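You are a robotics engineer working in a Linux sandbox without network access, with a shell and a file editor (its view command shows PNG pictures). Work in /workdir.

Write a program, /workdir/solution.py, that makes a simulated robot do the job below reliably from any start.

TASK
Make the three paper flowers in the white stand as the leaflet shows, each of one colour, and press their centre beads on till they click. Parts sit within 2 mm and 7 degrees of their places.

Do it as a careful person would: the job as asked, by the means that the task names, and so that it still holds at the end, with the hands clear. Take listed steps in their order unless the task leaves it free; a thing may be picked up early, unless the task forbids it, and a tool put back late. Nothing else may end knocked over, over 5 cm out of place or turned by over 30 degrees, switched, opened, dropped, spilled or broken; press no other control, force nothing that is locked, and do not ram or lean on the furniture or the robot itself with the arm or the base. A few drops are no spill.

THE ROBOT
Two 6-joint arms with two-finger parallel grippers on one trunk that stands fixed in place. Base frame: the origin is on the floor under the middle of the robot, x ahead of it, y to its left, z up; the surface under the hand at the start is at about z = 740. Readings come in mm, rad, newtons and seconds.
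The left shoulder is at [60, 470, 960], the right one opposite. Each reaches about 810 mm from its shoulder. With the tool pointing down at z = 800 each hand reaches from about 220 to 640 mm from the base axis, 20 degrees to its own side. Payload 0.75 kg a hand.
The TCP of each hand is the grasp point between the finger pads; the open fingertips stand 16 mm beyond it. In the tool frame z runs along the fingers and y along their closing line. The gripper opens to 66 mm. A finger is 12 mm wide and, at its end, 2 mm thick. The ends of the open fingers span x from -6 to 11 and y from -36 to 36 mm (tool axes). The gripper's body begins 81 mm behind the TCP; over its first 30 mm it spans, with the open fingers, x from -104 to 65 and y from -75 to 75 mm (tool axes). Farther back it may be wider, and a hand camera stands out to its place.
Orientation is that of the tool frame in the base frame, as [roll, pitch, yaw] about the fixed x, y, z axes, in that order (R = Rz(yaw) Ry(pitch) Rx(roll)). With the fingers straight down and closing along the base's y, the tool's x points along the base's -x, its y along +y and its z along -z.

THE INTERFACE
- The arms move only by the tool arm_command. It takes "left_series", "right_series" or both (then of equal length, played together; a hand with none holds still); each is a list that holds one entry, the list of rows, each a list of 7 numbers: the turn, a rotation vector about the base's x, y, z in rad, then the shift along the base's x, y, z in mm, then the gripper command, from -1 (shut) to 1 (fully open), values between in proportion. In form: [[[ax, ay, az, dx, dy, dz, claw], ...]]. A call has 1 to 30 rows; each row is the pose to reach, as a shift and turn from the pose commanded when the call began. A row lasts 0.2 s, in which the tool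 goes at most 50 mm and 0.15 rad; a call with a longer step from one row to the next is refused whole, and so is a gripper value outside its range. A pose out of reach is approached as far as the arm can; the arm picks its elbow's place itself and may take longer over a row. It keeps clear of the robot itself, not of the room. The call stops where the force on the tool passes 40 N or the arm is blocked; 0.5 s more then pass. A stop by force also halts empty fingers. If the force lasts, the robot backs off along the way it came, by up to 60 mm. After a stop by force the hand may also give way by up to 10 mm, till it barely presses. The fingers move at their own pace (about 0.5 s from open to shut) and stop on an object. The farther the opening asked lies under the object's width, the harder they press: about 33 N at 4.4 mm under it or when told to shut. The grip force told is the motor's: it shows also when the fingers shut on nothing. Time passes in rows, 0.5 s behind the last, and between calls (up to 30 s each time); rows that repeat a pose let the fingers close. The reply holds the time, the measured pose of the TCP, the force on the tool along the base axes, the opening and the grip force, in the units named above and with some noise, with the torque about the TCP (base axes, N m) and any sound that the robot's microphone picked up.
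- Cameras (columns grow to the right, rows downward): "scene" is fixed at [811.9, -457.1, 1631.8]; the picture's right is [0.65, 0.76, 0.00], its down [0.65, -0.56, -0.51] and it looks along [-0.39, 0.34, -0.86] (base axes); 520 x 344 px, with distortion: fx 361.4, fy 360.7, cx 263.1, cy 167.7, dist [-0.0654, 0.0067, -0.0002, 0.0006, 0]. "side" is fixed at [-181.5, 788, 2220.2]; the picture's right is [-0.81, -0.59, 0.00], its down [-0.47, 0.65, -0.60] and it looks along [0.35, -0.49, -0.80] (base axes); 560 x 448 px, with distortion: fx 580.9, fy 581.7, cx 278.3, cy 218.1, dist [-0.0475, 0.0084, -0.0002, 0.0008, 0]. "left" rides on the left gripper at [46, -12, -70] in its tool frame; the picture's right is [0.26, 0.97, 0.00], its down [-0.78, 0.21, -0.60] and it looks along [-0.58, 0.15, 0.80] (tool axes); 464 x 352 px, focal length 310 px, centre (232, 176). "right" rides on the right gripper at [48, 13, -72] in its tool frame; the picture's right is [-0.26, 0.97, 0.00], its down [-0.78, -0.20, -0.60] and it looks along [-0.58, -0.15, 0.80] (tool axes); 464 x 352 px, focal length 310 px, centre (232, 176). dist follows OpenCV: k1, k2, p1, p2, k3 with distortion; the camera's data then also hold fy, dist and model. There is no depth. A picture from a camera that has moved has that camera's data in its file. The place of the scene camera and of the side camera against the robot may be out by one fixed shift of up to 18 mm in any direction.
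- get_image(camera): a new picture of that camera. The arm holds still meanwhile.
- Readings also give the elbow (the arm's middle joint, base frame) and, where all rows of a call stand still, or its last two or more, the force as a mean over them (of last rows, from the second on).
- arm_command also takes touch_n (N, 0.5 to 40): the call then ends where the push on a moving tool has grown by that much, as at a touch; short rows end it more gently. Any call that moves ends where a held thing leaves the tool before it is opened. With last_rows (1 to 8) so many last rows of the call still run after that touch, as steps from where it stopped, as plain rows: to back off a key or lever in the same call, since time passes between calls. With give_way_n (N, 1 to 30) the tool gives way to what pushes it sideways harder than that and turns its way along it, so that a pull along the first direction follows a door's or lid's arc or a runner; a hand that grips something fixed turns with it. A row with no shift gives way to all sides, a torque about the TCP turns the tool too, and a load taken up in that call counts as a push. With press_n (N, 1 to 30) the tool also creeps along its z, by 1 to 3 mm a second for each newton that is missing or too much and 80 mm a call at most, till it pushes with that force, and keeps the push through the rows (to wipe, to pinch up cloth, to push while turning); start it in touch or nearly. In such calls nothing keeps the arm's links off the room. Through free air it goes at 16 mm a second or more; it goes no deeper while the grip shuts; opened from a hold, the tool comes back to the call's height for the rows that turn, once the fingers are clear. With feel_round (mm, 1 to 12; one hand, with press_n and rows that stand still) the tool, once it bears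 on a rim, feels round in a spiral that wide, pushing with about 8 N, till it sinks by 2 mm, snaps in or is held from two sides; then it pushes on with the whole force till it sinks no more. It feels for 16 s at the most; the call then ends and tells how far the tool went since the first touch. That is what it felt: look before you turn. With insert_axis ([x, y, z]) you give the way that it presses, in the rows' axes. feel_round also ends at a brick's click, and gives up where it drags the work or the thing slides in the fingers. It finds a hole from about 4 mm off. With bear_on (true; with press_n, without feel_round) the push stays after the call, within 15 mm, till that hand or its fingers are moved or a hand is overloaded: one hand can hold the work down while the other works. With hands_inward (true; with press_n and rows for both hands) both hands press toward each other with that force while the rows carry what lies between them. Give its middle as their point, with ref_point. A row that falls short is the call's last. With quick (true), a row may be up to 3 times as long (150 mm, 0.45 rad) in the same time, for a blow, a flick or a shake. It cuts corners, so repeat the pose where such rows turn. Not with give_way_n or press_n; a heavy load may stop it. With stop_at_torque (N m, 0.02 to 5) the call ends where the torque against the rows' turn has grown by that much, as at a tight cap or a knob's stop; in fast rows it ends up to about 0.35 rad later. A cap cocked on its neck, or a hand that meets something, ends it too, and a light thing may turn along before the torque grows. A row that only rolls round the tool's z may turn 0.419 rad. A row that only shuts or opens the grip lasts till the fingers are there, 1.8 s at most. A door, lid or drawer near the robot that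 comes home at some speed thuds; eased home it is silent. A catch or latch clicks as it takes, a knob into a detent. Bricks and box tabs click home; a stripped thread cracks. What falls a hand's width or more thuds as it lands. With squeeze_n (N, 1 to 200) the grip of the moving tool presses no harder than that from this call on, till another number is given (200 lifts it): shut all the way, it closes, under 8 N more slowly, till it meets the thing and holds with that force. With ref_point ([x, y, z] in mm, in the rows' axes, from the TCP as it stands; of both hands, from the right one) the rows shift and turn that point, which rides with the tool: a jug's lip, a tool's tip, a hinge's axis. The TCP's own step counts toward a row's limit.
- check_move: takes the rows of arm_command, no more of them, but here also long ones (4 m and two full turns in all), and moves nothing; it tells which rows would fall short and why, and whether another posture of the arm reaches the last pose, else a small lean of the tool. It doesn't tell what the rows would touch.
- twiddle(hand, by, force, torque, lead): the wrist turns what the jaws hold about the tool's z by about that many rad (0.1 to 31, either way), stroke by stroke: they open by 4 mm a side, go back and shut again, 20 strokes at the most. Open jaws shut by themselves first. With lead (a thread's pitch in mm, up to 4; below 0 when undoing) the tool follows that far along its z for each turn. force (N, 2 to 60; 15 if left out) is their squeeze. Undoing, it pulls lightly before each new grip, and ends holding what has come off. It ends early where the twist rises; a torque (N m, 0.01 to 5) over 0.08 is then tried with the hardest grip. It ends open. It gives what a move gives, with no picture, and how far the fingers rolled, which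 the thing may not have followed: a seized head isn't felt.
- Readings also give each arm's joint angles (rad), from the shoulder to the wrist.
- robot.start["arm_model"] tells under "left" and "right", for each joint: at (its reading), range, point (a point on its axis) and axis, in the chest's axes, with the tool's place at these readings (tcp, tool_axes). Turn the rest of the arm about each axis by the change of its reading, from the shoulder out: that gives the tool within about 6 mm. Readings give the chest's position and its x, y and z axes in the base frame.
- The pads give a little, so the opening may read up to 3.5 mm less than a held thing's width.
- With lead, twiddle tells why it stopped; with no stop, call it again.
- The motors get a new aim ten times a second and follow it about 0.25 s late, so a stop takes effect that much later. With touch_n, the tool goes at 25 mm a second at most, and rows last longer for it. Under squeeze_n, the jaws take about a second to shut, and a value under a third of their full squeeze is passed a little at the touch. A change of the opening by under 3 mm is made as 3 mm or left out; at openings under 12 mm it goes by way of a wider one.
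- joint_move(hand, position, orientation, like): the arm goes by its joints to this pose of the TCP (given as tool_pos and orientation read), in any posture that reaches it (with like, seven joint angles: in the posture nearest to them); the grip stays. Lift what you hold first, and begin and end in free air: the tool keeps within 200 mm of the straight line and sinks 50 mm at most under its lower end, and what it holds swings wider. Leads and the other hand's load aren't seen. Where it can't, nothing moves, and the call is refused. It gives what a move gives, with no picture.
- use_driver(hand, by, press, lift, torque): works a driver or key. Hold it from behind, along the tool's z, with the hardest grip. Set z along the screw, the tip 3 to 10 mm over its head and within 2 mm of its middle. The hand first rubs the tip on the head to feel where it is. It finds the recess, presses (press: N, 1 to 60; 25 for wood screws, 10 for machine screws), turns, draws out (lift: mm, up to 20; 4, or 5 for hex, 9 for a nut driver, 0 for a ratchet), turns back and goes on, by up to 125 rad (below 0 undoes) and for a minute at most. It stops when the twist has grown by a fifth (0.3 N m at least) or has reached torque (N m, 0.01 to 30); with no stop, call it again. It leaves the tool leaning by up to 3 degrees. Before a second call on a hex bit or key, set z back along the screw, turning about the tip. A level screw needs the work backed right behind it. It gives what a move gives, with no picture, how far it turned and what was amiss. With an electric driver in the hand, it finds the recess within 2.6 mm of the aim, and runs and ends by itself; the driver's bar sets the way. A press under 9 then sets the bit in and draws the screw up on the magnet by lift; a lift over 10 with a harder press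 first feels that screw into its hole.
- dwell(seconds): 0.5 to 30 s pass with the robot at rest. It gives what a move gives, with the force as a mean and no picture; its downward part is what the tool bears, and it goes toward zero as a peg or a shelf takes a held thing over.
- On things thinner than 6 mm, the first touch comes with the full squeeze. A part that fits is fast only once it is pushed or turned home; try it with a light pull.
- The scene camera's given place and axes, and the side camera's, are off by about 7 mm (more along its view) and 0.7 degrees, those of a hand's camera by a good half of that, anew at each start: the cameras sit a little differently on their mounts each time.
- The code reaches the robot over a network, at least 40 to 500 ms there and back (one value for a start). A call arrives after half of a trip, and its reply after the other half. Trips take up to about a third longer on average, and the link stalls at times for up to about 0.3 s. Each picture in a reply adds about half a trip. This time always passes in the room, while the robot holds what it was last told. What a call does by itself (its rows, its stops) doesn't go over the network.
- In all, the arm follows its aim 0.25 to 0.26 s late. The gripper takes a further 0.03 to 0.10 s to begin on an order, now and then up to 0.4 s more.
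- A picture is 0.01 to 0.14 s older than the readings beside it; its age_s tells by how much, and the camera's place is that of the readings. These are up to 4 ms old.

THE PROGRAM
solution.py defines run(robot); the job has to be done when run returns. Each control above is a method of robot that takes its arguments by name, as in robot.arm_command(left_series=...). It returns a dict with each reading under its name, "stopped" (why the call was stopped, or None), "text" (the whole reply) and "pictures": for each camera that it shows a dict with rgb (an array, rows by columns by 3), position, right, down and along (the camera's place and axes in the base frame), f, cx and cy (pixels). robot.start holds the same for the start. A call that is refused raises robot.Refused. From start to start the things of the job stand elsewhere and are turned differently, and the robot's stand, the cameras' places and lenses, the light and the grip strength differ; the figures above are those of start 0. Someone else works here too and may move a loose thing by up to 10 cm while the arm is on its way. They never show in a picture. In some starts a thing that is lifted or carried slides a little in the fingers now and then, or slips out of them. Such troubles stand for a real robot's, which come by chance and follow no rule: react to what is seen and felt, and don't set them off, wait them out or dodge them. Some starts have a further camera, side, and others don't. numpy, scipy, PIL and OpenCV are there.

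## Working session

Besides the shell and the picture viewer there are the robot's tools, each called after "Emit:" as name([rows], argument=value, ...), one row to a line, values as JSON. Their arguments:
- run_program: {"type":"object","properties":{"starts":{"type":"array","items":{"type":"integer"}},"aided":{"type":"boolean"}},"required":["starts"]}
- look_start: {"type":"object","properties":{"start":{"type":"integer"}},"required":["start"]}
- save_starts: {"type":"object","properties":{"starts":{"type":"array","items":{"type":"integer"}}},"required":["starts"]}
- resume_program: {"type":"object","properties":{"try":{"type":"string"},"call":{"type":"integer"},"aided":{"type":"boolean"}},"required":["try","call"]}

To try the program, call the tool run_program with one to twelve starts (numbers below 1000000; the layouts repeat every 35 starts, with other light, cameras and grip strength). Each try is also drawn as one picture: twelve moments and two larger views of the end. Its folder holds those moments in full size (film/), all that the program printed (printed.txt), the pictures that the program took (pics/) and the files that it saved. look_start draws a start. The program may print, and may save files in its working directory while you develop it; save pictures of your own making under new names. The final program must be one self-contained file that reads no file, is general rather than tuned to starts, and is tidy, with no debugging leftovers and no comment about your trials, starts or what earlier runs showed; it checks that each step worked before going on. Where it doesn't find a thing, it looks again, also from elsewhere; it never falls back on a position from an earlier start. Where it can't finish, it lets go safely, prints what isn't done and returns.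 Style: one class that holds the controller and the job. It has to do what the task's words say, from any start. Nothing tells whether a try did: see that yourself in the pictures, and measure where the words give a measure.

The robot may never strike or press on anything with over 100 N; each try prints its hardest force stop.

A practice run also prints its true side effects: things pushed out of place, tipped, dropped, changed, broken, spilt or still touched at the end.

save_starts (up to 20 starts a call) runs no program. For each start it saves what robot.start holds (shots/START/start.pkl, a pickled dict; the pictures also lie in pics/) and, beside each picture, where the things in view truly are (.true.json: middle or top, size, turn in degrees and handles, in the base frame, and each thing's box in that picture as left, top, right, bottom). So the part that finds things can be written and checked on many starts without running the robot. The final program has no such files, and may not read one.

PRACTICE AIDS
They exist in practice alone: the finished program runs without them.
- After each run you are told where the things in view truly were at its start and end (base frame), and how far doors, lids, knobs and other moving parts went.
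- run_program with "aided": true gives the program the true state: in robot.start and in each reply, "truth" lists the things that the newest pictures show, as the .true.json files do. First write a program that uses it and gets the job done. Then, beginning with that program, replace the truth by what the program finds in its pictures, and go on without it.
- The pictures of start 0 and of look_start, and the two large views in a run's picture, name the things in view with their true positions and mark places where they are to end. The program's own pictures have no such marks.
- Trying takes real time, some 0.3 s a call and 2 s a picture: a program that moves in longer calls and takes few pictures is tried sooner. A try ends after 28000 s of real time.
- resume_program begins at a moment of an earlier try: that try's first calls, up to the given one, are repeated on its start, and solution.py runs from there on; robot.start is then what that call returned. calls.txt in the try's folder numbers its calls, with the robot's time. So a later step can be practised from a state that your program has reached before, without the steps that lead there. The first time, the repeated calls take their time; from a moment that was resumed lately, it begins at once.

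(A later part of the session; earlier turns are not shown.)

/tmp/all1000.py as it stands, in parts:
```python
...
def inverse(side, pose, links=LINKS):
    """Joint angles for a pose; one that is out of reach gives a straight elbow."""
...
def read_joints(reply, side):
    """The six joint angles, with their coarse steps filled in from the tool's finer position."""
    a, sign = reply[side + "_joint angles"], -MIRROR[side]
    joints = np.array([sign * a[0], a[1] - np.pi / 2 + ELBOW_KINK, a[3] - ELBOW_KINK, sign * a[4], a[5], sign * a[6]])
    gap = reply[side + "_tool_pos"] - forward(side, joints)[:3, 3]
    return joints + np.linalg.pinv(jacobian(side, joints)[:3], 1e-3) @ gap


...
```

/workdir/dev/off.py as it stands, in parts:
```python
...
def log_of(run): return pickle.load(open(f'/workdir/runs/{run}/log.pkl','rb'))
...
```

```bash
cd /workdir && cat src/j_job.py src/z_run.py dev/rec.py dev/full.py dev/off.py dev/mk.sh dev/show.py
```

```text
    # ------------------------------------------------------------ the steps

    def lay_card(self, side, _):
        """Drops the card into the stand's recess, which two of its holes tell the place of."""
        hover = shifted(self.tool_for(side, "card", None), self.stand.pose[:3, 3] + 18 * UP)
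        holes = {}
        for x in (-PITCH, PITCH, 0.0):
            hole = self.sight(side, hover, find_hole, apply(self.stand.pose, [x, 0, -RECESS]), 8) if len(holes) < 2 else None
            if hole is not None:
                holes[x] = hole
        if len(holes) < 2:
            raise RuntimeError("there is no view past the card")
        low, high = sorted(holes)
        along = holes[high] - holes[low]
        if abs(length(along) - (high - low)) > 2.5:
            self.stand.sure = False
            raise RuntimeError("the stand's holes don't agree")
        middle = (holes[low] + holes[high] - (low + high) * unit(along)) / 2
        self.move_stand(frame(middle + RECESS * UP, rotation(2, heading(along))))
        self.travel(side, shifted(self.tool_for(side, "card", None), self.stand.pose[:3, 3] + 18 * UP))
        self.fit_load(self.look(side))
        tool = shifted(self.tool_for(side, "card", None), self.release_pose("card", None)[:3, 3])
        self.lower(side, tool, (5, 0), -1)
        self.let_go(side, self.seat("card", None))
        self.rise(side, 20)

    def settle_card(self, *_):
        """Looks at the card in the stand, and draws each of its ends into the recess if it lies on the rim."""
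        ends = box_corners((-87, 87), [0], [RECESS])
        for left in range(5, -1, -1):
            for shot in self.views_of(apply(self.stand.pose, box_corners(np.linspace(-105, 105, 9), (-34, 34), [0])), 230):
                rim = find_rim(shot, self.stand.pose)
                if rim is not None:
                    break
            else:
                self.stand.sure = False
                raise RuntimeError("the stand isn't where it was")
            seat = shifted(rim, -RECESS * UP)
            card, miss = fit(SHAPES["card"], ["green"], seat, [shot], (5, 0.01, 1e-4, 0.05), (4, 2, 0, 0))
            self.move_stand(frame(on_level(shot, project(shot, rim[:3, 3]), STAND_Z), rim[:3, :3]))
            offsets = apply(invert(seat) @ card, ends) - ends
            print('card seat', offsets.round(1).tolist(), round(float(miss), 3), 'rim z', rim[2, 3].round(1))  # DEBUG
            if miss > FAIR_MISS["card"] or length(offsets).max() > 14:
                return False
            if np.abs(offsets).max() < (0.85 if left > 3 else 1.1) or not left:
                return length(offsets).max() < 2
            worst = np.argmax(length(offsets))
            shift = -self.stand.pose[:3, :3] @ offsets[worst]
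            self.nudge(apply(self.seat("card", None), ends[worst] + offsets[worst] + UP), shift + 0.4 * unit(shift))

    def plant(self, side, flower):
        """Stands a stem in its hole. Each further try aims a little to one side, the way that the stem swings."""
        held = self.arms[side].held
        _, tool = self.line_up(side, flower, find_card_hole, apply(self.stand.pose, [flower.x, 0, -RECESS]), 5, 16)
        tool = shifted(tool, (-1.5, 0, 1.5)[held.tries % 3] * unit(np.cross(tool[:3, 1], UP)))
        self.travel(side, shifted(tool, 16 * UP))
        for heights in ((9, 5, 1, -4.5), (-9, -ENTRY)):
            if not self.went_in(side, self.lower(side, tool, heights, RECESS))[0]:
                raise RuntimeError("the stem missed its hole")
        self.let_go(side, self.seat("stem", flower))
        self.rise(side, 65)

    def check_stem(self, side, part, flower):
        """Whether a stem's pin is seen over its hole."""
        flower.lean = np.zeros(3)
        nominal = self.pin_top(flower)
        for shot in chain([self.look(side)], self.views_of(nominal, 130)):
            top = find_pin(shot, nominal, 9)
            if top is not None:
                flower.lean = top - nominal
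                print('planted', flower.lean.round(1))  # DEBUG
                return True
        return False

    def over_pin(self, side, flower):
        """Leads the held part onto the tip of a flower's pin; returns the tool's pose with the part's foot at the tip."""
        held, nominal = self.arms[side].held, self.pin_top(flower) - flower.lean
        height = max(self.pin_top(each)[2] for each in self.flowers) - nominal[2] + 10
        top, tool = self.line_up(side, flower, find_pin, self.pin_top(flower), 8, height)
        flower.lean = top - nominal
        self.travel(side, shifted(tool, 13 * UP))
        entered, shot = self.went_in(side, self.lower(side, tool, (7, 4, 2, 0, -2, -4.5), 0))
        if not entered or (held.part.kind != "bead" and self.pin_offset(shot, flower) > 1.8):
            raise RuntimeError(f"the {NAMES[held.part.kind]} missed the pin")
        return tool

    def pin_offset(self, shot, flower):
        """How far the pin's top is seen from the held part's axis; NaN if it isn't seen."""
        pose, top = shot.tool @ self.arms[shot.side].held.pose, self.pin_top(flower)
        due = apply(pose, apply(invert(pose), top) * UP)
        seen = find_pin(shot, due, 3.5)
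        print('pin offset', None if seen is None else (seen - due).round(1))  # DEBUG
        return np.nan if seen is None else length(seen - due)

    def upright_shift(self, flower):
        """The shift that brings a leaning pin back near its place."""
        return -flower.lean * max(1 - 1.5 / max(length(flower.lean), 1e-6), 0)

    def thread(self, side, flower):
        """Threads a collar or a cup onto a flower's pin."""
        kind = self.arms[side].held.part.kind
        tool, shift = self.over_pin(side, flower), self.upright_shift(flower)
        depth = self.pin_top(flower)[2] - self.release_pose(kind, flower)[2, 3]
        flower.lean = flower.lean + shift
        entered, shot = self.went_in(side, self.lower(side, shifted(tool, shift), np.linspace(-4.5, -depth, int(depth / 7) + 2)[1:], 0))
        if not entered and not self.pin_offset(shot, flower) < 1.8:
            raise RuntimeError(f"the {NAMES[kind]} doesn't slide down the pin")
        self.pin_offset(shot, flower)  # DEBUG
        self.let_go(side, shifted(self.seat(kind, flower), 0.9 * flower.lean))
        self.rise(side, depth + 20)

    def check_petals(self, side, part, flower):
        self.look(side)  # DEBUG
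        return True

    def press(self, side, start, force):
        """Bears straight down with the held part, by commanding what the soft joints give under that force."""
        arm = self.arms[side]
        give = give_under(side, arm.joints, arm.held.pose[:3, 3], -force * UP)
        self.send(side, [forward(side, inverse(side, start) + give)] * 2)

    def cap(self, side, flower):
        """Puts a bead on a flower's pin and presses it till it clicks."""
        arm = self.arms[side]
        tool, shift = self.over_pin(side, flower), self.upright_shift(flower)
        seat = self.seat("bead", flower)
        self.lower(side, shifted(tool, shift), [seat[2, 3] - self.pin_top(flower)[2]], 0)
        self.shut(side, 200)
        start, clicked = arm.aim, False
        for force in range(3, 40, 3):
            self.press(side, start, force)
            clicked = "click" in self.reply["text"]
            print('press', force, clicked, ((self.tool_pose(side) @ arm.held.pose)[:3, 3] - seat[:3, 3]).round(1), self.reply[side + '_ft_force'], arm.opening)  # DEBUG
            if clicked:
                break
        self.look(side)  # DEBUG
        self.press(side, start, force / 2)
        self.press(side, start, 0)
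        self.let_go(side, seat)
        self.rise(side, 35)

    def check_bead(self, side, part, flower):
        self.look(side)  # DEBUG
        return True

    def confirm(self, flower):
        """Makes sure that the part last let go is in its place."""
        side, part = self.laid
        check = {"card": self.settle_card, "stem": self.check_stem, "bead": self.check_bead}.get(part.kind, self.check_petals)
        part.placed = part.sure = check(side, part, flower)
        self.laid = None
        if not part.placed:
            part.last, part.pose = part.pose[:3, 3] * [1, 1, 0] + STAND_Z * UP, None
            raise RuntimeError(f"the {NAMES[part.kind]} isn't in its place")
        if flower:
            flower.parts[part.kind] = part

    def advance(self, kind, flower):
        """Does the next thing toward putting one part in its place; returns True when it is there."""
        if not self.stand.sure:
            self.locate_stand()
        side = next((side for side, arm in self.arms.items() if arm.held), None)
        parts = [part for part in self.parts if part.kind == kind and not part.placed
                 and (kind not in CUPS or part.colour == flower.colour)]
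        if kind == "stem" and side is None and self.stem_in(flower):
            self.laid = min(SIDES, key=lambda side: self.arms[side].parked), self.stem_in(flower)
        if self.laid:
            self.confirm(flower)
            return True
        if side is None:
            known = [part for part in parts if part.pose is not None]
            part = self.choose(known, flower) if known else parts[0]
            if part.sure:
                self.pick(part, self.plan(part, flower))
            else:
                self.locate(part)
            return False
        held = self.arms[side].held
        held.tries += 1
        if held.detours or held.tries > TRIES_PER_GRASP or not any(part is held.part for part in parts):
            self.put_down(side, flower)
            return False
        try:
            {"card": self.lay_card, "stem": self.plant, "bead": self.cap}.get(kind, self.thread)(side, flower)
        finally:
            if not self.arms[side].held:
                self.laid, held.part.placed = (side, held.part), True
        return False

    def persist(self, action, *arguments, mishaps):
        """Repeats an action till it reports success, getting over so many mishaps."""
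        for _ in range(4 * mishaps + 8):
            try:
                if self.troubled:
                    self.back_off()
                    self.troubled = False
                if action(*arguments):
                    return True
            except (RuntimeError, self.robot.Refused) as trouble:
                print(f"Trouble: {trouble}.")
                self.troubled, mishaps = True, mishaps - 1
                if mishaps < 0:
                    break
        return False

    def withdraw(self):
        """Puts down what a hand still holds and takes both hands away."""
        for side, arm in self.arms.items():
            if arm.held:
                self.put_down(side, self.flowers[-1])
            if not arm.parked:
                self.park(side)
        return True

    def work(self):
        """Follows the leaflet. A flower that can't be finished is left as it is."""
        steps = [("card", None)] + [(kind, flower) for kind in STACK for flower in self.flowers]
        ready, undone = self.stand.sure or self.persist(self.survey, mishaps=2), []
        steps = [(k, f) for k, f in steps if not (k in f.parts if f else self.parts[0].placed and self.parts[0].sure)]  # DEBUG
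        for kind, flower in steps:
            if not ready or any(other is None or other is flower for _, other in undone):
                undone.append((kind, flower))
            elif not self.persist(self.advance, kind, flower, mishaps=8):
                undone.append((kind, flower))
                self.laid = None
        self.persist(self.withdraw, mishaps=3)
        for kind, flower in undone:
            print(f"Not done: the {NAMES[kind]}" + (f" of the {flower.colour} flower." if flower else "."))
        if not undone:
            print("The three flowers are made.")


def run(robot):
    Florist(robot).work()

import pickle as _pickle, time as _time, sys as _sys, traceback as _tb
np.set_printoptions(suppress=True,linewidth=200)
_LIMIT=1650
class _Rec:
    def __init__(s,r,first=0): s._r=r; s.start=r.start; s.Refused=r.Refused; s.log=[]; s.notes=[]; s.shots=[]; s.marks={}; s.t0=_time.time(); s.first=first
    def n(s): return s.first+len(s.log)
    def __getattr__(s,n):
        f=getattr(s._r,n)
        def g(**k):
            try: r=f(**k)
            except s.Refused as e: s.log.append((n,k,str(e))); print('REFUSED',n,e); raise
            s.log.append((n,k,{a:b for a,b in r.items() if a!='pictures'}))
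            if n!='get_image':
                for l in r['text'].split('\n'):
                    if l.strip() and not l.startswith(('left_','right_','chest','clock','taken','truth')) and 'allow a turn' not in l: print('  [%d]'%s.n(),l[:160])
            return r
        return g
def _light(s): return Record(**{**{k:v for k,v in vars(s).items() if k!='logs'},'image':s.image.astype(np.float16),'masks':{}})
def _snapshot(F):
    d=dict(F.__dict__); d['robot']=None; d['overview']=[1]; d['reply']=None; d['plain']=None
    keep={h:a.shot for h,a in F.arms.items()}
    for a in F.arms.values(): a.shot=a.shot and _light(a.shot)
    b=_pickle.dumps(d)
    for h,a in F.arms.items(): a.shot=keep[h]
    return b
def _restore(folder,call):
    F=Florist.__new__(Florist); base=_pickle.load(open(folder+'/base.pkl','rb')); F.__dict__=_pickle.loads(_pickle.load(open(folder+'/marks.pkl','rb'))[call]); F.overview,F.plain=base
    for s in F.overview+[a.shot for a in F.arms.values()]: s.image=s.image.astype(np.float32)
    return F
def _resume(robot,folder,call):
    F=_restore('/workdir/runs/'+folder,call); F.robot=_Rec(robot,call); F.take_readings(robot.start); return F
def _save(F):
    r=F.robot
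    _pickle.dump(([_light(s) for s in F.overview],F.plain),open('base.pkl','wb')); r.marks['end']=_snapshot(F); _pickle.dump(r.marks,open('marks.pkl','wb'))
    _pickle.dump(r.shots,open('shots.pkl','wb')); _pickle.dump((None,r.log,r.notes),open('log.pkl','wb'))
    print('calls',r.n(),'pics',len(r.shots),'clock',F.reply['clock'],'real s',round(_time.time()-r.t0),'cpu',round(_time.process_time()))
def _p(T):
    return '%s tilt %.1f az %.0f yaw %.1f'%(T[:3,3].round(1).tolist(),np.degrees(np.arccos(np.clip(abs(T[2,2]),0,1))),np.degrees(heading(T[:,2])),np.degrees(heading(T[:,0])))
_look=Florist.look
def _look2(self,side):
    s=_look(self,side); r=self.robot; s.call=r.n(); h=self.arms[side].held
    im=cv2.imencode('.png',np.clip(s.image*self.arms[side].white+.5,0,255).astype(np.uint8))[1]
    r.shots.append(Record(**{**vars(s),'image':im,'white':self.arms[side].white,'clear':np.packbits(s.clear),'masks':{},'held':h and (h.part.kind,h.part.colour,h.pose.copy()),'by':_sys._getframe(1).f_code.co_name}))
    print('   pic %d call %d %s %s'%(len(r.shots)-1,s.call,side,r.shots[-1].by)) if r.shots[-1].by!='look_round' else None
    return s
Florist.look=_look2
_advance=Florist.advance
def _advance2(self,kind,flower):
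    if self.reply['clock']>_LIMIT: raise TimeoutError('dev limit')
    r=self.robot; r.marks[r.n()]=_snapshot(self); print('== call %d t %.0f %s %s'%(r.n(),self.reply['clock'],kind,flower and flower.colour))
    return _advance(self,kind,flower)
Florist.advance=_advance2
_glide=Florist.glide
def _glide2(self,side,goal,point=FINGERTIPS,pace=8.0,rest=1,force=None):
    a=self.arms[side]; j0=a.joints; aim0=a.aim; m0=apply(self.tool_pose(side),point)-apply(goal,point); _glide(self,side,goal,point,pace,rest,force)
    self.robot.notes.append(dict(call=self.robot.n(),side=side,m0=m0,m1=apply(self.tool_pose(side),point)-apply(goal,point),rest=rest,force=force,j0=j0,j1=a.joints,aim0=aim0,aim=a.aim,goal=goal,point=point))
Florist.glide=_glide2
def _work(F):
    """runs the job with the printout in a file, and shows only its essentials"""
    out=_sys.stdout; _sys.stdout=open('trace.txt','w',buffering=1)
    try: F.work()
    except Exception: _tb.print_exc(file=_sys.stdout)
    finally:
        _save(F); _sys.stdout.close(); _sys.stdout=out
        L=open('trace.txt').read().split('\n'); T=[l[:110] for l in L if l.startswith(('Trouble','A ','The three','calls','Traceback'))]+[l for l in L if l.startswith('Not done')][:1]
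        print('\n'.join(T[-5:]))
def run(robot):
    _work(Florist(_Rec(robot)))
import sys,glob,pickle,time,json,os
os.environ['OMP_NUM_THREADS']='1'; os.environ['OPENBLAS_NUM_THREADS']='1'
_f='/tmp/all%d.py'%os.getuid(); _s=''.join(open(f).read() for f in sorted(glob.glob('/workdir/src/[a-y]*.py'))+['/workdir/dev/rec.py']); open(_f,'w').write(_s); exec(compile(_s,_f,'exec'))
sys.path.insert(0,'/workdir/dev'); from mont import mont; from plot import plot; from lay import layout
np.set_printoptions(precision=2,suppress=True,linewidth=220); cv2.setNumThreads(1)
def bgr(shot,g=0.8): return (np.clip(shot.image*0.85,0,1)**g*255).astype(np.uint8)[...,::-1].copy()
def outline(im,shot,shape,pose,col=(0,0,255),s=1):
    a=render(shot,shape,pose,(0,0,464,352),0.5); a=cv2.resize(a,None,fx=s,fy=s,interpolation=cv2.INTER_LINEAR)
    c,_=cv2.findContours((a>.5).astype(np.uint8),cv2.RETR_LIST,cv2.CHAIN_APPROX_NONE); cv2.drawContours(im,c,-1,col,1)
def loadF(st,path=None):
    F=Florist.__new__(Florist); F.__dict__=pickle.load(open(path or f'/tmp/F{st}.pkl','rb')); return F
def stateF(run,call='end'): return _restore('/workdir/runs/'+run,call)
class _Shots:
    def __init__(s,S): s.S=S
    def __len__(s): return len(s.S)
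    def __getitem__(s,i):
        x=Record(**vars(s.S[i])); x.masks={}
        if x.image.ndim<3: x.image=(cv2.imdecode(x.image,1)/x.white).astype(np.float32); x.clear=np.unpackbits(x.clear).reshape(352,464)>0
        else: x.image=x.image.astype(np.float32)
        return x
def shots_of(run): return _Shots(pickle.load(open(f'/workdir/runs/{run}/shots.pkl','rb')))
def log_of(run): return pickle.load(open(f'/workdir/runs/{run}/log.pkl','rb'))
def rectify(s,T,xr,yr,k=8,gamma=0.8):
    xs=np.arange(*xr,1/k); ys=np.arange(*yr,1/k); P=np.dstack([*np.meshgrid(xs,ys),np.zeros((len(ys),len(xs)))])
    px=project(s,apply(T,P)).astype(np.float32); return cv2.remap(bgr(s,gamma),px[...,0],px[...,1],cv2.INTER_CUBIC)
def newF(st):
    """the state after the survey of one of the recorded starts, in the present form"""
    G=loadF(st,f'/workdir/states/G{st}.pkl'); F=Florist(Record(start=pickle.load(open(f'/workdir/shots/{st}/start.pkl','rb'))))
    F.overview=G.overview
    for h,a in F.arms.items():
        for k in ('mount','white','aim','grip','synced','parked','errors','model','joints','opening'): setattr(a,k,getattr(G.arms[h],k))
        a.shot=[s for s in F.overview if s.side==h][-1]
    F.reply=G.reply; F.rounds=1; F.find_furniture(); F.stand.pose=G.stand.pose; F.stand.sure=True
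    if F.stand.pose[1,0]<0: F.stand.pose=F.stand.pose@frame(axes=rotation(2,np.pi))
    F.spot_parts(F.parts,F.overview); F.robot=None
    return F
#!/bin/bash
cd /workdir; cat src/[a-y]*.py dev/rec.py "$@" > solution.py; python3 -m py_compile solution.py
exec(open('/workdir/dev/off.py').read())
S=shots_of(sys.argv[1]); idx=[int(a) for a in sys.argv[2].replace(',',' ').split()] if len(sys.argv)>2 else range(len(S)); cols=int(sys.argv[3]) if len(sys.argv)>3 else 4; sc=float(sys.argv[4]) if len(sys.argv)>4 else 1
idx=[i for i in idx if i<len(S)]; out=[]
for i in idx:
    s=S[i]; im=bgr(s)
    if len(sys.argv)>5 and s.held: outline(im,s,SHAPES[s.held[0]],s.tool@s.held[2])
    out.append(im)
mont(out,'view/a.png',cols,sc,['%d:%d'%(i,S[i].call) for i in idx])
```

```bash
cd /workdir && for s in 0 2 3 4 5 6 7 9 10 11 12 26; do echo "=== $s"; grep -E "^(Trouble|A |calls|Traceback|Not done|REFUSED)" runs/026_start$s/trace.txt | cut -c1-110 | uniq -c | head -24; done
```

```text
=== 0
      5 Trouble: the collar missed the pin.
     15 Trouble: the fingers don't get round the collar.
      9 Trouble: the fingers don't get round the bead.
      1 Not done: the collar of the purple flower.
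      1 Not done: the collar of the yellow flower.
      1 Not done: the large cup of the purple flower.
      1 Not done: the large cup of the yellow flower.
      1 Not done: the middle cup of the purple flower.
      1 Not done: the middle cup of the yellow flower.
      1 Not done: the small cup of the purple flower.
      1 Not done: the small cup of the yellow flower.
      1 Not done: the bead of the pink flower.
      1 Not done: the bead of the purple flower.
      1 Not done: the bead of the yellow flower.
      1 calls 651 pics 150 clock 1288.7 real s 2720 cpu 129
=== 2
     31 Trouble: the stem missed its hole.
      1 Not done: the stem of the pink flower.
      1 Not done: the stem of the purple flower.
      1 Not done: the stem of the yellow flower.
      1 Not done: the collar of the pink flower.
      1 Not done: the collar of the purple flower.
      1 Not done: the collar of the yellow flower.
      1 Not done: the large cup of the pink flower.
      1 Not done: the large cup of the purple flower.
      1 Not done: the large cup of the yellow flower.
      1 Not done: the middle cup of the pink flower.
      1 Not done: the middle cup of the purple flower.
      1 Not done: the middle cup of the yellow flower.
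      1 Not done: the small cup of the pink flower.
      1 Not done: the small cup of the purple flower.
      1 Not done: the small cup of the yellow flower.
      1 Not done: the bead of the pink flower.
      1 Not done: the bead of the purple flower.
      1 Not done: the bead of the yellow flower.
      1 calls 594 pics 107 clock 940.4 real s 2245 cpu 163
=== 3
     11 Trouble: the stem missed its hole.
      1 Trouble: the stem isn't where it was.
     11 Trouble: the stem missed its hole.
      1 Trouble: the collar missed the pin.
      1 REFUSED arm_command row 1 steps farther than a row can; nothing moved
      1 Trouble: row 1 steps farther than a row can; nothing moved.
      1 REFUSED arm_command row 1 steps farther than a row can; nothing moved
      1 Trouble: row 1 steps farther than a row can; nothing moved.
      1 REFUSED arm_command row 1 steps farther than a row can; nothing moved
      1 Trouble: row 1 steps farther than a row can; nothing moved.
      1 REFUSED arm_command row 1 steps farther than a row can; nothing moved
      1 Trouble: row 1 steps farther than a row can; nothing moved.
      1 REFUSED arm_command row 1 steps farther than a row can; nothing moved
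      1 Trouble: row 1 steps farther than a row can; nothing moved.
      1 REFUSED arm_command row 1 steps farther than a row can; nothing moved
      1 Trouble: row 1 steps farther than a row can; nothing moved.
      1 REFUSED arm_command row 1 steps farther than a row can; nothing moved
      1 Trouble: row 1 steps farther than a row can; nothing moved.
      1 REFUSED arm_command row 1 steps farther than a row can; nothing moved
      1 Trouble: row 1 steps farther than a row can; nothing moved.
      1 REFUSED arm_command row 1 steps farther than a row can; nothing moved
      1 Trouble: row 1 steps farther than a row can; nothing moved.
      1 REFUSED arm_command row 1 steps farther than a row can; nothing moved
      1 Trouble: row 1 steps farther than a row can; nothing moved.
=== 4
      9 Trouble: no grasp is found for a green card.
      1 Not done: the card.
      1 Not done: the stem of the pink flower.
      1 Not done: the stem of the purple flower.
      1 Not done: the stem of the yellow flower.
      1 Not done: the collar of the pink flower.
      1 Not done: the collar of the purple flower.
      1 Not done: the collar of the yellow flower.
      1 Not done: the large cup of the pink flower.
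      1 Not done: the large cup of the purple flower.
      1 Not done: the large cup of the yellow flower.
      1 Not done: the middle cup of the pink flower.
      1 Not done: the middle cup of the purple flower.
      1 Not done: the middle cup of the yellow flower.
      1 Not done: the small cup of the pink flower.
      1 Not done: the small cup of the purple flower.
      1 Not done: the small cup of the yellow flower.
      1 Not done: the bead of the pink flower.
      1 Not done: the bead of the purple flower.
      1 Not done: the bead of the yellow flower.
      1 calls 94 pics 36 clock 221.5 real s 583 cpu 95
=== 5
      2 Trouble: the stem missed its hole.
      2 Trouble: the fingers don't get round the collar.
      1 Trouble: the stand isn't where it was.
     26 Trouble: the stand isn't seen.
      1 Not done: the middle cup of the pink flower.
      1 Not done: the middle cup of the purple flower.
      1 Not done: the middle cup of the yellow flower.
      1 Not done: the small cup of the pink flower.
      1 Not done: the small cup of the purple flower.
      1 Not done: the small cup of the yellow flower.
      1 Not done: the bead of the pink flower.
      1 Not done: the bead of the purple flower.
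      1 Not done: the bead of the yellow flower.
      1 calls 701 pics 200 clock 1575.4 real s 3917 cpu 141
=== 6
      3 Trouble: the stem missed its hole.
      1 Trouble: the fingers don't get round the large cup.
      1 REFUSED arm_command row 1 steps farther than a row can; nothing moved
      1 Trouble: row 1 steps farther than a row can; nothing moved.
      1 REFUSED arm_command row 1 steps farther than a row can; nothing moved
      1 Trouble: row 1 steps farther than a row can; nothing moved.
      1 REFUSED arm_command row 1 steps farther than a row can; nothing moved
      1 Trouble: row 1 steps farther than a row can; nothing moved.
      1 REFUSED arm_command row 1 steps farther than a row can; nothing moved
      1 Trouble: row 1 steps farther than a row can; nothing moved.
      1 REFUSED arm_command row 1 steps farther than a row can; nothing moved
      1 Trouble: row 1 steps farther than a row can; nothing moved.
      1 REFUSED arm_command row 1 steps farther than a row can; nothing moved
      1 Trouble: row 1 steps farther than a row can; nothing moved.
      1 REFUSED arm_command row 1 steps farther than a row can; nothing moved
      1 Trouble: row 1 steps farther than a row can; nothing moved.
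      1 REFUSED arm_command row 1 steps farther than a row can; nothing moved
      1 Trouble: row 1 steps farther than a row can; nothing moved.
      1 REFUSED arm_command row 1 steps farther than a row can; nothing moved
      1 Trouble: row 1 steps farther than a row can; nothing moved.
      1 REFUSED arm_command row 1 steps farther than a row can; nothing moved
      1 Trouble: row 1 steps farther than a row can; nothing moved.
      1 REFUSED arm_command row 1 steps farther than a row can; nothing moved
      1 Trouble: row 1 steps farther than a row can; nothing moved.
=== 7
      6 Trouble: the stem missed its hole.
      5 Trouble: the middle cup missed the pin.
      3 Trouble: the stand isn't where it was.
      1 Trouble: the small cup missed the pin.
      1 Trouble: the stand isn't where it was.
      1 Trouble: the stand isn't seen.
      2 Trouble: the right arm stopped (stopped in row 2 (right hand): the force on the tool passed its limit at 44 N 
      1 Traceback (most recent call last):
      1 calls 870 pics 188 clock 1671.2 real s 4174 cpu 159
=== 9
      2 Trouble: the collar missed the pin.
      1 Trouble: the right arm stopped (stopped in row 2 (right hand): the held thing left the tool; the commanded pos
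      1 A collar has left the hand.
      1 Trouble: no grasp is found for a green collar.
     14 Trouble: the fingers don't get round the collar.
      9 Trouble: the fingers don't get round the bead.
      1 Not done: the collar of the purple flower.
      1 Not done: the collar of the yellow flower.
      1 Not done: the large cup of the purple flower.
      1 Not done: the large cup of the yellow flower.
      1 Not done: the middle cup of the purple flower.
      1 Not done: the middle cup of the yellow flower.
      1 Not done: the small cup of the purple flower.
      1 Not done: the small cup of the yellow flower.
      1 Not done: the bead of the pink flower.
      1 Not done: the bead of the purple flower.
      1 Not done: the bead of the yellow flower.
      1 calls 596 pics 134 clock 1063.5 real s 2307 cpu 160
=== 10
     23 Trouble: the stem missed its hole.
      1 Trouble: the right arm stopped (stopped in row 10 (right hand): the held thing left the tool; the commanded po
      1 A collar has left the hand.
      3 Trouble: the collar missed the pin.
      1 REFUSED arm_command row 1 steps farther than a row can; nothing moved
      1 Trouble: row 1 steps farther than a row can; nothing moved.
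      1 REFUSED arm_command row 1 steps farther than a row can; nothing moved
      1 Trouble: row 1 steps farther than a row can; nothing moved.
      1 REFUSED arm_command row 1 steps farther than a row can; nothing moved
      1 Trouble: row 1 steps farther than a row can; nothing moved.
      1 REFUSED arm_command row 1 steps farther than a row can; nothing moved
      1 Trouble: row 1 steps farther than a row can; nothing moved.
      1 REFUSED arm_command row 1 steps farther than a row can; nothing moved
      1 Trouble: row 1 steps farther than a row can; nothing moved.
      1 REFUSED arm_command row 1 steps farther than a row can; nothing moved
      1 Trouble: row 1 steps farther than a row can; nothing moved.
      1 REFUSED arm_command row 1 steps farther than a row can; nothing moved
      1 Trouble: row 1 steps farther than a row can; nothing moved.
      1 REFUSED arm_command row 1 steps farther than a row can; nothing moved
      1 Trouble: row 1 steps farther than a row can; nothing moved.
      1 REFUSED arm_command row 1 steps farther than a row can; nothing moved
      1 Trouble: row 1 steps farther than a row can; nothing moved.
      1 Not done: the stem of the pink flower.
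      1 Not done: the stem of the purple flower.
=== 11
      1 Trouble: the right arm stopped (stopped in row 21 (right hand): the held thing left the tool; the commanded po
      1 A card has left the hand.
      8 Trouble: a green card isn't seen.
      1 Not done: the card.
      1 Not done: the stem of the pink flower.
      1 Not done: the stem of the purple flower.
      1 Not done: the stem of the yellow flower.
      1 Not done: the collar of the pink flower.
      1 Not done: the collar of the purple flower.
      1 Not done: the collar of the yellow flower.
      1 Not done: the large cup of the pink flower.
      1 Not done: the large cup of the purple flower.
      1 Not done: the large cup of the yellow flower.
      1 Not done: the middle cup of the pink flower.
      1 Not done: the middle cup of the purple flower.
      1 Not done: the middle cup of the yellow flower.
      1 Not done: the small cup of the pink flower.
      1 Not done: the small cup of the purple flower.
      1 Not done: the small cup of the yellow flower.
      1 Not done: the bead of the pink flower.
      1 Not done: the bead of the purple flower.
      1 Not done: the bead of the yellow flower.
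      1 calls 414 pics 184 clock 693.8 real s 1412 cpu 108
=== 12
      2 Trouble: the fingers don't get round the large cup.
      1 REFUSED arm_command row 1 steps farther than a row can; nothing moved
      1 Trouble: row 1 steps farther than a row can; nothing moved.
      1 Trouble: the fingers don't get round the large cup.
      1 REFUSED arm_command row 1 steps farther than a row can; nothing moved
      1 Trouble: row 1 steps farther than a row can; nothing moved.
      1 REFUSED arm_command row 1 steps farther than a row can; nothing moved
      1 Trouble: row 1 steps farther than a row can; nothing moved.
      1 REFUSED arm_command row 1 steps farther than a row can; nothing moved
      1 Trouble: row 1 steps farther than a row can; nothing moved.
      1 REFUSED arm_command row 1 steps farther than a row can; nothing moved
      1 Trouble: row 1 steps farther than a row can; nothing moved.
      1 REFUSED arm_command row 1 steps farther than a row can; nothing moved
      1 Trouble: row 1 steps farther than a row can; nothing moved.
      1 REFUSED arm_command row 1 steps farther than a row can; nothing moved
      1 Trouble: row 1 steps farther than a row can; nothing moved.
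      1 REFUSED arm_command row 1 steps farther than a row can; nothing moved
      1 Trouble: row 1 steps farther than a row can; nothing moved.
      1 REFUSED arm_command row 1 steps farther than a row can; nothing moved
      1 Trouble: row 1 steps farther than a row can; nothing moved.
      1 REFUSED arm_command row 1 steps farther than a row can; nothing moved
      1 Trouble: row 1 steps farther than a row can; nothing moved.
      1 REFUSED arm_command row 1 steps farther than a row can; nothing moved
      1 Trouble: row 1 steps farther than a row can; nothing moved.
=== 26
      3 Trouble: the stem missed its hole.
      1 Trouble: the collar missed the pin.
      1 Trouble: the collar sits badly in the fingers.
      1 Trouble: the fingers don't get round the collar.
      1 REFUSED arm_command row 1 steps farther than a row can; nothing moved
      1 Trouble: row 1 steps farther than a row can; nothing moved.
      1 REFUSED arm_command row 1 steps farther than a row can; nothing moved
      1 Trouble: row 1 steps farther than a row can; nothing moved.
      1 REFUSED arm_command row 1 steps farther than a row can; nothing moved
      1 Trouble: row 1 steps farther than a row can; nothing moved.
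      1 REFUSED arm_command row 1 steps farther than a row can; nothing moved
      1 Trouble: row 1 steps farther than a row can; nothing moved.
      1 REFUSED arm_command row 1 steps farther than a row can; nothing moved
      1 Trouble: row 1 steps farther than a row can; nothing moved.
      1 REFUSED arm_command row 1 steps farther than a row can; nothing moved
      1 Trouble: row 1 steps farther than a row can; nothing moved.
      1 REFUSED arm_command row 1 steps farther than a row can; nothing moved
      1 Trouble: row 1 steps farther than a row can; nothing moved.
      1 REFUSED arm_command row 1 steps farther than a row can; nothing moved
      1 Trouble: row 1 steps farther than a row can; nothing moved.
      1 REFUSED arm_command row 1 steps farther than a row can; nothing moved
      1 Trouble: row 1 steps farther than a row can; nothing moved.
      1 REFUSED arm_command row 1 steps farther than a row can; nothing moved
      1 Trouble: row 1 steps farther than a row can; nothing moved.
```

```bash
cd /workdir && for s in 3 6 10 12 26; do echo "=== $s"; grep -n -m1 -B14 "REFUSED" runs/026_start$s/trace.txt | cut -c1-190; done
```

```text
=== 3
671-press 6 False [-2.4  0.6  0.9] [3.8, 3.3, 6.9] 13.9
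672-press 9 False [-3.9 -0.   0.6] [1.6, 0.5, 9.8] 13.9
673-press 12 False [-6.   0.4 -0.2] [3.3, 3.9, 12.2] 13.9
674-press 15 False [-7.9 -1.3 -2.3] [5.8, 3.2, 14.6] 13.9
675-  [641] heard: snap
676-press 18 False [-8.4 -2.7 -3.7] [-2.2, -3.5, 16.7] 13.9
677-press 21 False [-8.7 -3.  -3.6] [-0.9, -3.3, 17.6] 13.9
678-press 24 False [-9.3 -3.8 -3.8] [2.2, 2.0, 19.7] 13.9
679-press 27 False [-9.7 -3.9 -4. ] [0.6, -2.1, 23.1] 13.9
680-press 30 False [-10.2  -3.9  -4.2] [1.6, -1.6, 26.9] 13.9
681-press 33 False [-10.8  -4.4  -4.4] [0.2, -2.1, 30.5] 13.9
682-press 36 False [-10.9  -4.5  -4.4] [4.5, 3.1, 33.3] 13.9
683-press 39 False [-11.   -4.8  -4.5] [6.6, 3.5, 37.2] 13.9
684-   pic 125 call 649 right cap
685:REFUSED arm_command row 1 steps farther than a row can; nothing moved
=== 6
317-load large moved [-0. -0.  0.] turn [-0.  0.  0.] miss 0.048 shown 0.92 55.2
318-pin score 0.58
319-pin offset [-0.4 -0.6  0. ]
320-== call 302 t 551 large pink
321-   pic 73 call 303 left check_petals
322-== call 303 t 551 large purple
323-plan large left cost 0.8 take 0.3 grasp 20 direct
324-travel left 930 2.0 285
325-   pic 74 call 305 left pick
326-check large [318.8, 107.9, 740.0] tilt 0.0 az 0 yaw 19.0 -> [319.1, 108.1, 740.0] tilt 0.0 az 0 yaw 19.0 0.028
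327-  [306] left hand out of reach, approached as far as the arm can: row 2 (row 2: the arm would meet the robot's body; short by 9.0 mm and 0.0 rad)
328-  [307] left hand out of reach, approached as far as the arm can: row 3 (row 3: the arm would meet the robot's body; short by 4.0 mm and 0.0 rad)
329-  [308] left hand out of reach, approached as far as the arm can: row 6 (row 6: the arm would meet the robot's body; short by 7.0 mm and 0.0 rad)
330-Trouble: the fingers don't get round the large cup.
331:REFUSED arm_command row 1 steps farther than a row can; nothing moved
=== 10
526-  lowered 2 [ 1.  -0.8 -0.6]
527-  lowered 0 [ 0.6 -0.7 -0.1]
528-  lowered -2 [1.3 0.3 1.7]
529-  lowered -4.5 [1.8 1.3 4.1]
530-   pic 93 call 515 right went_in
531-load collar moved [-0.2 -0.   0. ] turn [ 0.   0.  -0.2] miss 0.035 shown 0.31 53.6
532-Trouble: the collar missed the pin.
533-== call 517 t 978 collar yellow
534-put down [332.0, 64.0, 740.0] tilt 0.0 az 0 yaw 30.0 [324.2, 63.4, 758.3] tilt 34.4 az 1 yaw 0.7 5.6
535-travel right 880 2.2 579
536-  [519] right hand out of reach, approached as far as the arm can: row 20 (row 20: the arm would meet the robot's body; short by 16.0 mm and 0.0 rad)
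537-  [520] right hand out of reach, approached as far as the arm can: row 1 (row 1: the arm would meet the robot's body; short by 4.0 mm and 0.0 rad)
538-  [521] right hand out of reach, approached as far as the arm can: row 6 (row 6: the arm would meet the robot's body; short by 11.0 mm and 0.0 rad)
539-  [523] right hand out of reach, approached as far as the arm can: row 17 (row 17: the arm would meet the robot's body; short by 5.0 mm and 0.0 rad)
540:REFUSED arm_command row 1 steps farther than a row can; nothing moved
=== 12
294-loose purple [310. 114.] large 0.245
295-loose purple [336. 106.] large 0.251
296-loose purple [326. 128.] large 0.294
297-loose purple [318.  94.] large 0.287
298-   pic 73 call 301 left views_of
299-   pic 74 call 303 left views_of
300-loose purple [322. 120.] large 0.021
301-== call 303 t 585 large purple
302-plan large right cost 0.9 take 0.4 grasp 20 direct
303-travel right 830 4.5 673
304-   pic 75 call 306 right pick
305-check large [322.7, 109.7, 748.0] tilt 0.0 az 0 yaw 35.3 -> [322.8, 109.2, 748.0] tilt 0.0 az 0 yaw 35.5 0.022
306-  [309] right hand out of reach, approached as far as the arm can: row 7 (row 7: the arm would meet the robot's body; short by 3.0 mm and 0.0 rad)
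307-Trouble: the fingers don't get round the large cup.
308:REFUSED arm_command row 1 steps farther than a row can; nothing moved
=== 26
287-pin offset [-0.6  0.4  0. ]
288-== call 288 t 538 collar purple
289-   pic 67 call 289 right check_petals
290-== call 289 t 538 collar yellow
291-plan collar left cost 0.3 take 0.2 grasp 0 direct
292-travel right 1030 -2.2 754
293-travel left 880 8.9 675
294-   pic 68 call 292 left pick
295-check collar [332.0, -32.0, 740.0] tilt 0.0 az 0 yaw 30.0 -> [333.8, -24.7, 740.0] tilt 0.0 az 0 yaw 26.9 0.012
296-  [293] left hand out of reach, approached as far as the arm can: row 2 (row 2: the arm would meet the robot's body; short by 12.0 mm and 0.035 rad)
297-  [294] left hand out of reach, approached as far as the arm can: row 3 (row 3: the arm would meet the robot's body; short by 5.0 mm and 0.017 rad)
298-  [295] left hand out of reach, approached as far as the arm can: row 5 (row 5: the arm would meet the robot's body; short by 6.0 mm and 0.0 rad)
299-  [297] left hand out of reach, approached as far as the arm can: row 7 (row 7: the arm would meet the robot's body; short by 4.0 mm and 0.0 rad)
300-Trouble: the fingers don't get round the collar.
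301:REFUSED arm_command row 1 steps farther than a row can; nothing moved
```

```bash
cd /workdir && cat > dev/y1.py <<'EOF'
exec(open('/workdir/dev/off.py').read())
for st in (3,6,10,12,26):
    _,log,notes=log_of('026_start%d'%st)
    k=[i for i,l in enumerate(log) if isinstance(l[2],str)][0]
    print('=====',st,k)
    for l in log[k-3:k+1]:
        if l[0]=='arm_command':
            key=[a for a in l[1] if 'series' in a][0]; side=key[:-7]; print(side,np.array(l[1][key][0])[[0,-1]].round(2).tolist(),len(l[1][key][0]))
            if not isinstance(l[2],str): print('  q',read_joints(l[2],side), l[2][side+'_tool_pos'])
        else: print(l[0])
    n=notes[-1]; print('last glide',n['call'],n['m0'],n['m1'],'aim',inverse(n['side'],n['aim']),'j',n['j1'])
EOF
python3 dev/y1.py
```

```text
===== 3 649
right [[-0.01, 0.02, -0.0, -3.24, -2.19, -6.84, -1.0], [-0.01, 0.02, -0.0, -3.24, -2.19, -6.84, -1.0]] 2
  q [ 0.79 -0.51  0.7  -0.14  0.92 -2.72] [534.8, -25.3, 876.6]
right [[-0.01, 0.02, -0.0, -3.23, -2.58, -6.85, -1.0], [-0.01, 0.02, -0.0, -3.23, -2.58, -6.85, -1.0]] 2
  q [ 0.79 -0.51  0.7  -0.14  0.93 -2.72] [534.7, -25.6, 876.5]
get_image
right [[0.06, -0.12, 0.02, 22.32, 13.32, 46.65, -1.0], [0.06, -0.12, 0.02, 22.32, 13.32, 46.65, -1.0]] 2
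last glide 634 [0.78 0.86 4.29] [0.7  0.9  1.55] aim [ 0.8  -0.54  0.69 -0.21  0.88 -2.72] j [ 0.8  -0.51  0.69 -0.21  0.88 -2.72]
===== 6 310
left [[0.0, 0.0, 0.0, 2.3, 0.84, 18.55, 1.0], [0.0, 0.0, 0.0, -0.59, 0.78, -15.2, 1.0]] 8
  q [-1.17 -0.81  1.58  0.64  0.9   1.2 ] [315.1, 112.2, 795.5]
left [[0.0, 0.0, 0.0, 2.95, 0.3, 32.23, 1.0], [0.0, 0.0, 0.0, 0.05, -0.54, -0.46, 1.0]] 8
  q [-1.16 -0.8   1.57  0.64  0.9   1.2 ] [315.9, 110.9, 795.4]
left [[0.0, 0.0, 0.0, 3.31, -0.03, 31.89, 1.0], [0.0, 0.0, 0.0, 0.97, 3.2, -1.51, 1.0]] 8
  q [-1.17 -0.81  1.58  0.64  0.89  1.19] [315.3, 110.4, 796.0]
left [[0.0, 0.0, 0.0, 4.25, -8.58, 52.21, 1.0], [-0.03, -0.01, -0.0, 2.88, -10.73, 86.18, 1.0]] 7
last glide 310 [ 3.2  -1.99 38.16] [ 2.55 -2.6  38.72] aim [-1.17 -0.72  1.58  0.7   0.81  1.11] j [-1.17 -0.81  1.58  0.64  0.89  1.19]
===== 10 525
right [[0.0, 0.0, 0.0, 0.55, 0.05, 41.49, -1.0], [0.0, 0.0, 0.0, -1.78, 2.01, -5.41, -1.0]] 18
  q [ 1.29 -0.45  0.86 -0.63  1.04 -1.49] [323.0, 65.3, 804.3]
right [[0.0, 0.0, 0.0, 2.64, 0.14, 46.05, -1.0], [0.0, 0.0, 0.0, -0.41, -1.05, -1.83, -1.0]] 18
  q [ 1.29 -0.45  0.86 -0.63  1.04 -1.49] [322.6, 66.5, 804.7]
right [[0.0, 0.0, 0.0, 0.0, 0.0, 0.0, 1.0], [0.0, 0.0, 0.0, 0.0, 0.0, 0.0, 1.0]] 3
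  q [ 1.29 -0.45  0.86 -0.63  1.04 -1.49] [323.1, 66.6, 804.9]
right [[0.0, 0.0, 0.0, 1.6, 5.16, 61.49, 1.0], [0.02, -0.01, 0.01, 4.36, 6.07, 105.04, 1.0]] 7
last glide 524 [ 4.42 -1.1  49.21] [ 4.01  0.17 49.56] aim [ 1.29 -0.36  0.85 -0.68  0.96 -1.4 ] j [ 1.29 -0.45  0.86 -0.63  1.04 -1.49]
===== 12 311
right [[0.0, 0.0, 0.0, -1.84, 2.33, 19.07, 1.0], [0.0, 0.0, 0.0, -0.45, 1.52, -13.18, 1.0]] 8
  q [ 1.28 -0.42  0.83 -0.52  0.76 -2.22] [307.2, 122.9, 797.7]
right [[0.0, 0.0, 0.0, -1.48, 2.1, 22.67, 1.0], [0.0, 0.0, 0.0, 0.48, 1.06, 0.7, 1.0]] 6
  q [ 1.28 -0.42  0.83 -0.52  0.77 -2.22] [307.0, 122.9, 796.4]
right [[0.0, 0.0, 0.0, -2.46, 2.19, 21.62, 1.0], [0.0, 0.0, 0.0, -1.28, 0.21, -0.92, 1.0]] 6
  q [ 1.28 -0.42  0.83 -0.52  0.77 -2.22] [307.0, 122.1, 795.2]
right [[0.0, 0.0, 0.0, 4.72, 3.2, 51.65, 1.0], [0.0, 0.0, 0.0, -0.07, 1.11, 78.37, 1.0]] 7
last glide 330 [-8.19  0.54 28.06] [-7.12  2.37 32.9 ] aim [ 1.28 -0.37  0.85 -0.57  0.69 -2.15] j [ 1.3  -0.43  0.83 -0.52  0.78 -2.21]
===== 26 297
left [[-0.01, 0.0, 0.06, -4.86, -7.1, 18.87, 1.0], [-0.02, -0.0, 0.03, 1.65, -1.46, -13.38, 1.0]] 8
  q [-1.25 -0.56  1.09  0.6   0.98  1.49] [322.1, -16.3, 795.0]
left [[0.0, 0.0, 0.0, -2.2, -6.19, 43.17, 1.0], [0.02, 0.01, -0.01, 1.39, -2.06, 1.14, 1.0]] 9
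  q [-1.25 -0.55  1.07  0.59  1.01  1.51] [321.3, -15.2, 795.0]
left [[0.01, 0.0, 0.05, -9.4, -4.39, 31.33, 1.0], [-0.0, -0.0, 0.0, -3.88, 2.81, -3.96, 1.0]] 8
  q [-1.25 -0.56  1.09  0.6   0.99  1.49] [320.1, -15.0, 796.8]
left [[-0.04, -0.01, 0.06, -2.97, -9.79, 63.03, 1.0], [-0.04, -0.01, 0.06, -2.61, -11.31, 93.77, 1.0]] 7
last glide 297 [-3.84 -5.66 41.2 ] [-5.12 -5.69 43.1 ] aim [-1.23 -0.5   1.13  0.65  0.88  1.49] j [-1.25 -0.56  1.09  0.6   0.99  1.49]
```

```bash
cd /workdir && grep -n "bead pink" -A16 runs/026_start0/trace.txt | head -60 | cut -c1-200; echo ......; grep -n "bead pink" -A16 runs/026_start9/trace.txt | head -40 | cut -c1-200
```

```text
484:== call 541 t 1076 bead pink
485-   pic 123 call 544 right views_of
486-   pic 124 call 546 right views_of
487-loose brown [ 340. -160.] bead 0.055
488:== call 546 t 1088 bead pink
489-plan bead right cost 1.2 take 0.1 grasp 0 direct
490-   pic 125 call 548 right pick
491-check bead [340.7, -159.7, 740.0] tilt 0.0 az 0 yaw 0.2 -> [340.7, -160.1, 740.0] tilt 0.0 az 0 yaw 0.2 0.007
492-Trouble: the fingers don't get round the bead.
493:== call 554 t 1105 bead pink
494-   pic 126 call 556 right views_of
495-   pic 127 call 558 right views_of
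496-loose brown [ 340. -160.] bead 0.053
497:== call 558 t 1110 bead pink
498-plan bead right cost 1.2 take 0.1 grasp 0 direct
499-   pic 128 call 560 right pick
500-check bead [340.8, -159.8, 740.0] tilt 0.0 az 0 yaw 0.1 -> [340.6, -160.1, 740.0] tilt 0.0 az 0 yaw 0.1 0.006
501-Trouble: the fingers don't get round the bead.
502:== call 566 t 1127 bead pink
503-   pic 129 call 568 right views_of
504-   pic 130 call 570 right views_of
505-loose brown [ 340. -160.] bead 0.06
506:== call 570 t 1132 bead pink
507-plan bead right cost 1.2 take 0.1 grasp 0 direct
508-   pic 131 call 572 right pick
509-check bead [340.6, -159.5, 740.0] tilt 0.0 az 0 yaw 0.0 -> [340.6, -159.9, 740.0] tilt 0.0 az 0 yaw 0.0 0.003
510-Trouble: the fingers don't get round the bead.
511:== call 578 t 1149 bead pink
512-   pic 132 call 580 right views_of
513-   pic 133 call 582 right views_of
514-loose brown [ 340. -160.] bead 0.045
515:== call 582 t 1155 bead pink
516-plan bead right cost 1.2 take 0.1 grasp 0 direct
517-   pic 134 call 584 right pick
518-check bead [340.7, -159.8, 740.0] tilt 0.0 az 0 yaw 0.1 -> [340.7, -159.8, 740.0] tilt 0.0 az 0 yaw 0.1 0.009
519-Trouble: the fingers don't get round the bead.
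520:== call 590 t 1172 bead pink
521-   pic 135 call 592 right views_of
522-   pic 136 call 594 right views_of
523-loose brown [ 340. -160.] bead 0.046
524:== call 594 t 1177 bead pink
525-plan bead right cost 1.2 take 0.1 grasp 0 direct
526-   pic 137 call 596 right pick
527-check bead [340.7, -159.8, 740.0] tilt 0.0 az 0 yaw 0.0 -> [340.5, -160.1, 740.0] tilt 0.0 az 0 yaw 0.0 0.01
528-Trouble: the fingers don't get round the bead.
529:== call 602 t 1194 bead pink
530-   pic 138 call 604 right views_of
531-   pic 139 call 606 right views_of
532-loose brown [ 340. -160.] bead 0.045
533:== call 606 t 1199 bead pink
534-plan bead right cost 1.2 take 0.1 grasp 0 direct
535-   pic 140 call 608 right pick
536-check bead [340.8, -159.8, 740.0] tilt 0.0 az 0 yaw 0.1 -> [340.8, -160.1, 740.0] tilt 0.0 az 0 yaw 0.1 0.005
537-Trouble: the fingers don't get round the bead.
538:== call 614 t 1217 bead pink
539-   pic 141 call 616 right views_of
540-   pic 142 call 618 right views_of
541-loose brown [ 340. -160.] bead 0.054
542:== call 618 t 1222 bead pink
543-plan bead right cost 1.2 take 0.1 grasp 0 direct
......
445:== call 473 t 825 bead pink
446-   pic 105 call 476 right views_of
447-   pic 106 call 478 right views_of
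448-loose brown [ 496. -234.] bead 0.018
449:== call 478 t 835 bead pink
450-   pic 107 call 480 right views_of
451-   pic 108 call 482 right views_of
452-loose brown [ 534. -250.] bead 0.01
453:== call 482 t 840 bead pink
454-plan bead right cost 8.0 take 1.1 grasp 6 relay
455-   pic 109 call 484 right views_of
456-check bead [538.4, -254.9, 755.5] tilt 90.0 az 132 yaw 132.2 -> [538.8, -254.9, 755.5] tilt 90.0 az 132 yaw 132.2 0.008
457-travel right 880 8.0 373
458-Trouble: the fingers don't get round the bead.
459:== call 491 t 859 bead pink
460-travel right 830 3.0 337
461-   pic 110 call 493 right views_of
462-   pic 111 call 495 right views_of
463-loose brown [ 532. -250.] bead 0.015
464:== call 495 t 865 bead pink
465-plan bead right cost 8.0 take 1.1 grasp 6 relay
466-   pic 112 call 497 right views_of
467-check bead [538.4, -254.9, 755.5] tilt 90.0 az 132 yaw 131.8 -> [538.4, -255.3, 755.5] tilt 90.0 az 132 yaw 131.8 0.007
468-travel right 880 9.0 339
469-Trouble: the fingers don't get round the bead.
470:== call 504 t 885 bead pink
471-travel right 830 2.7 326
472-   pic 113 call 506 right views_of
473-   pic 114 call 508 right views_of
474-loose brown [ 532. -250.] bead 0.012
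475:== call 508 t 891 bead pink
476-plan bead right cost 8.0 take 1.1 grasp 6 relay
477-   pic 115 call 510 right views_of
478-check bead [538.4, -254.9, 755.5] tilt 90.0 az 132 yaw 131.9 -> [538.5, -255.5, 755.5] tilt 90.0 az 132 yaw 131.9 0.008
479-travel right 880 5.6 341
480-Trouble: the fingers don't get round the bead.
481:== call 517 t 910 bead pink
482-travel right 830 3.6 329
483-   pic 116 call 519 right views_of
484-   pic 117 call 521 right views_of
```

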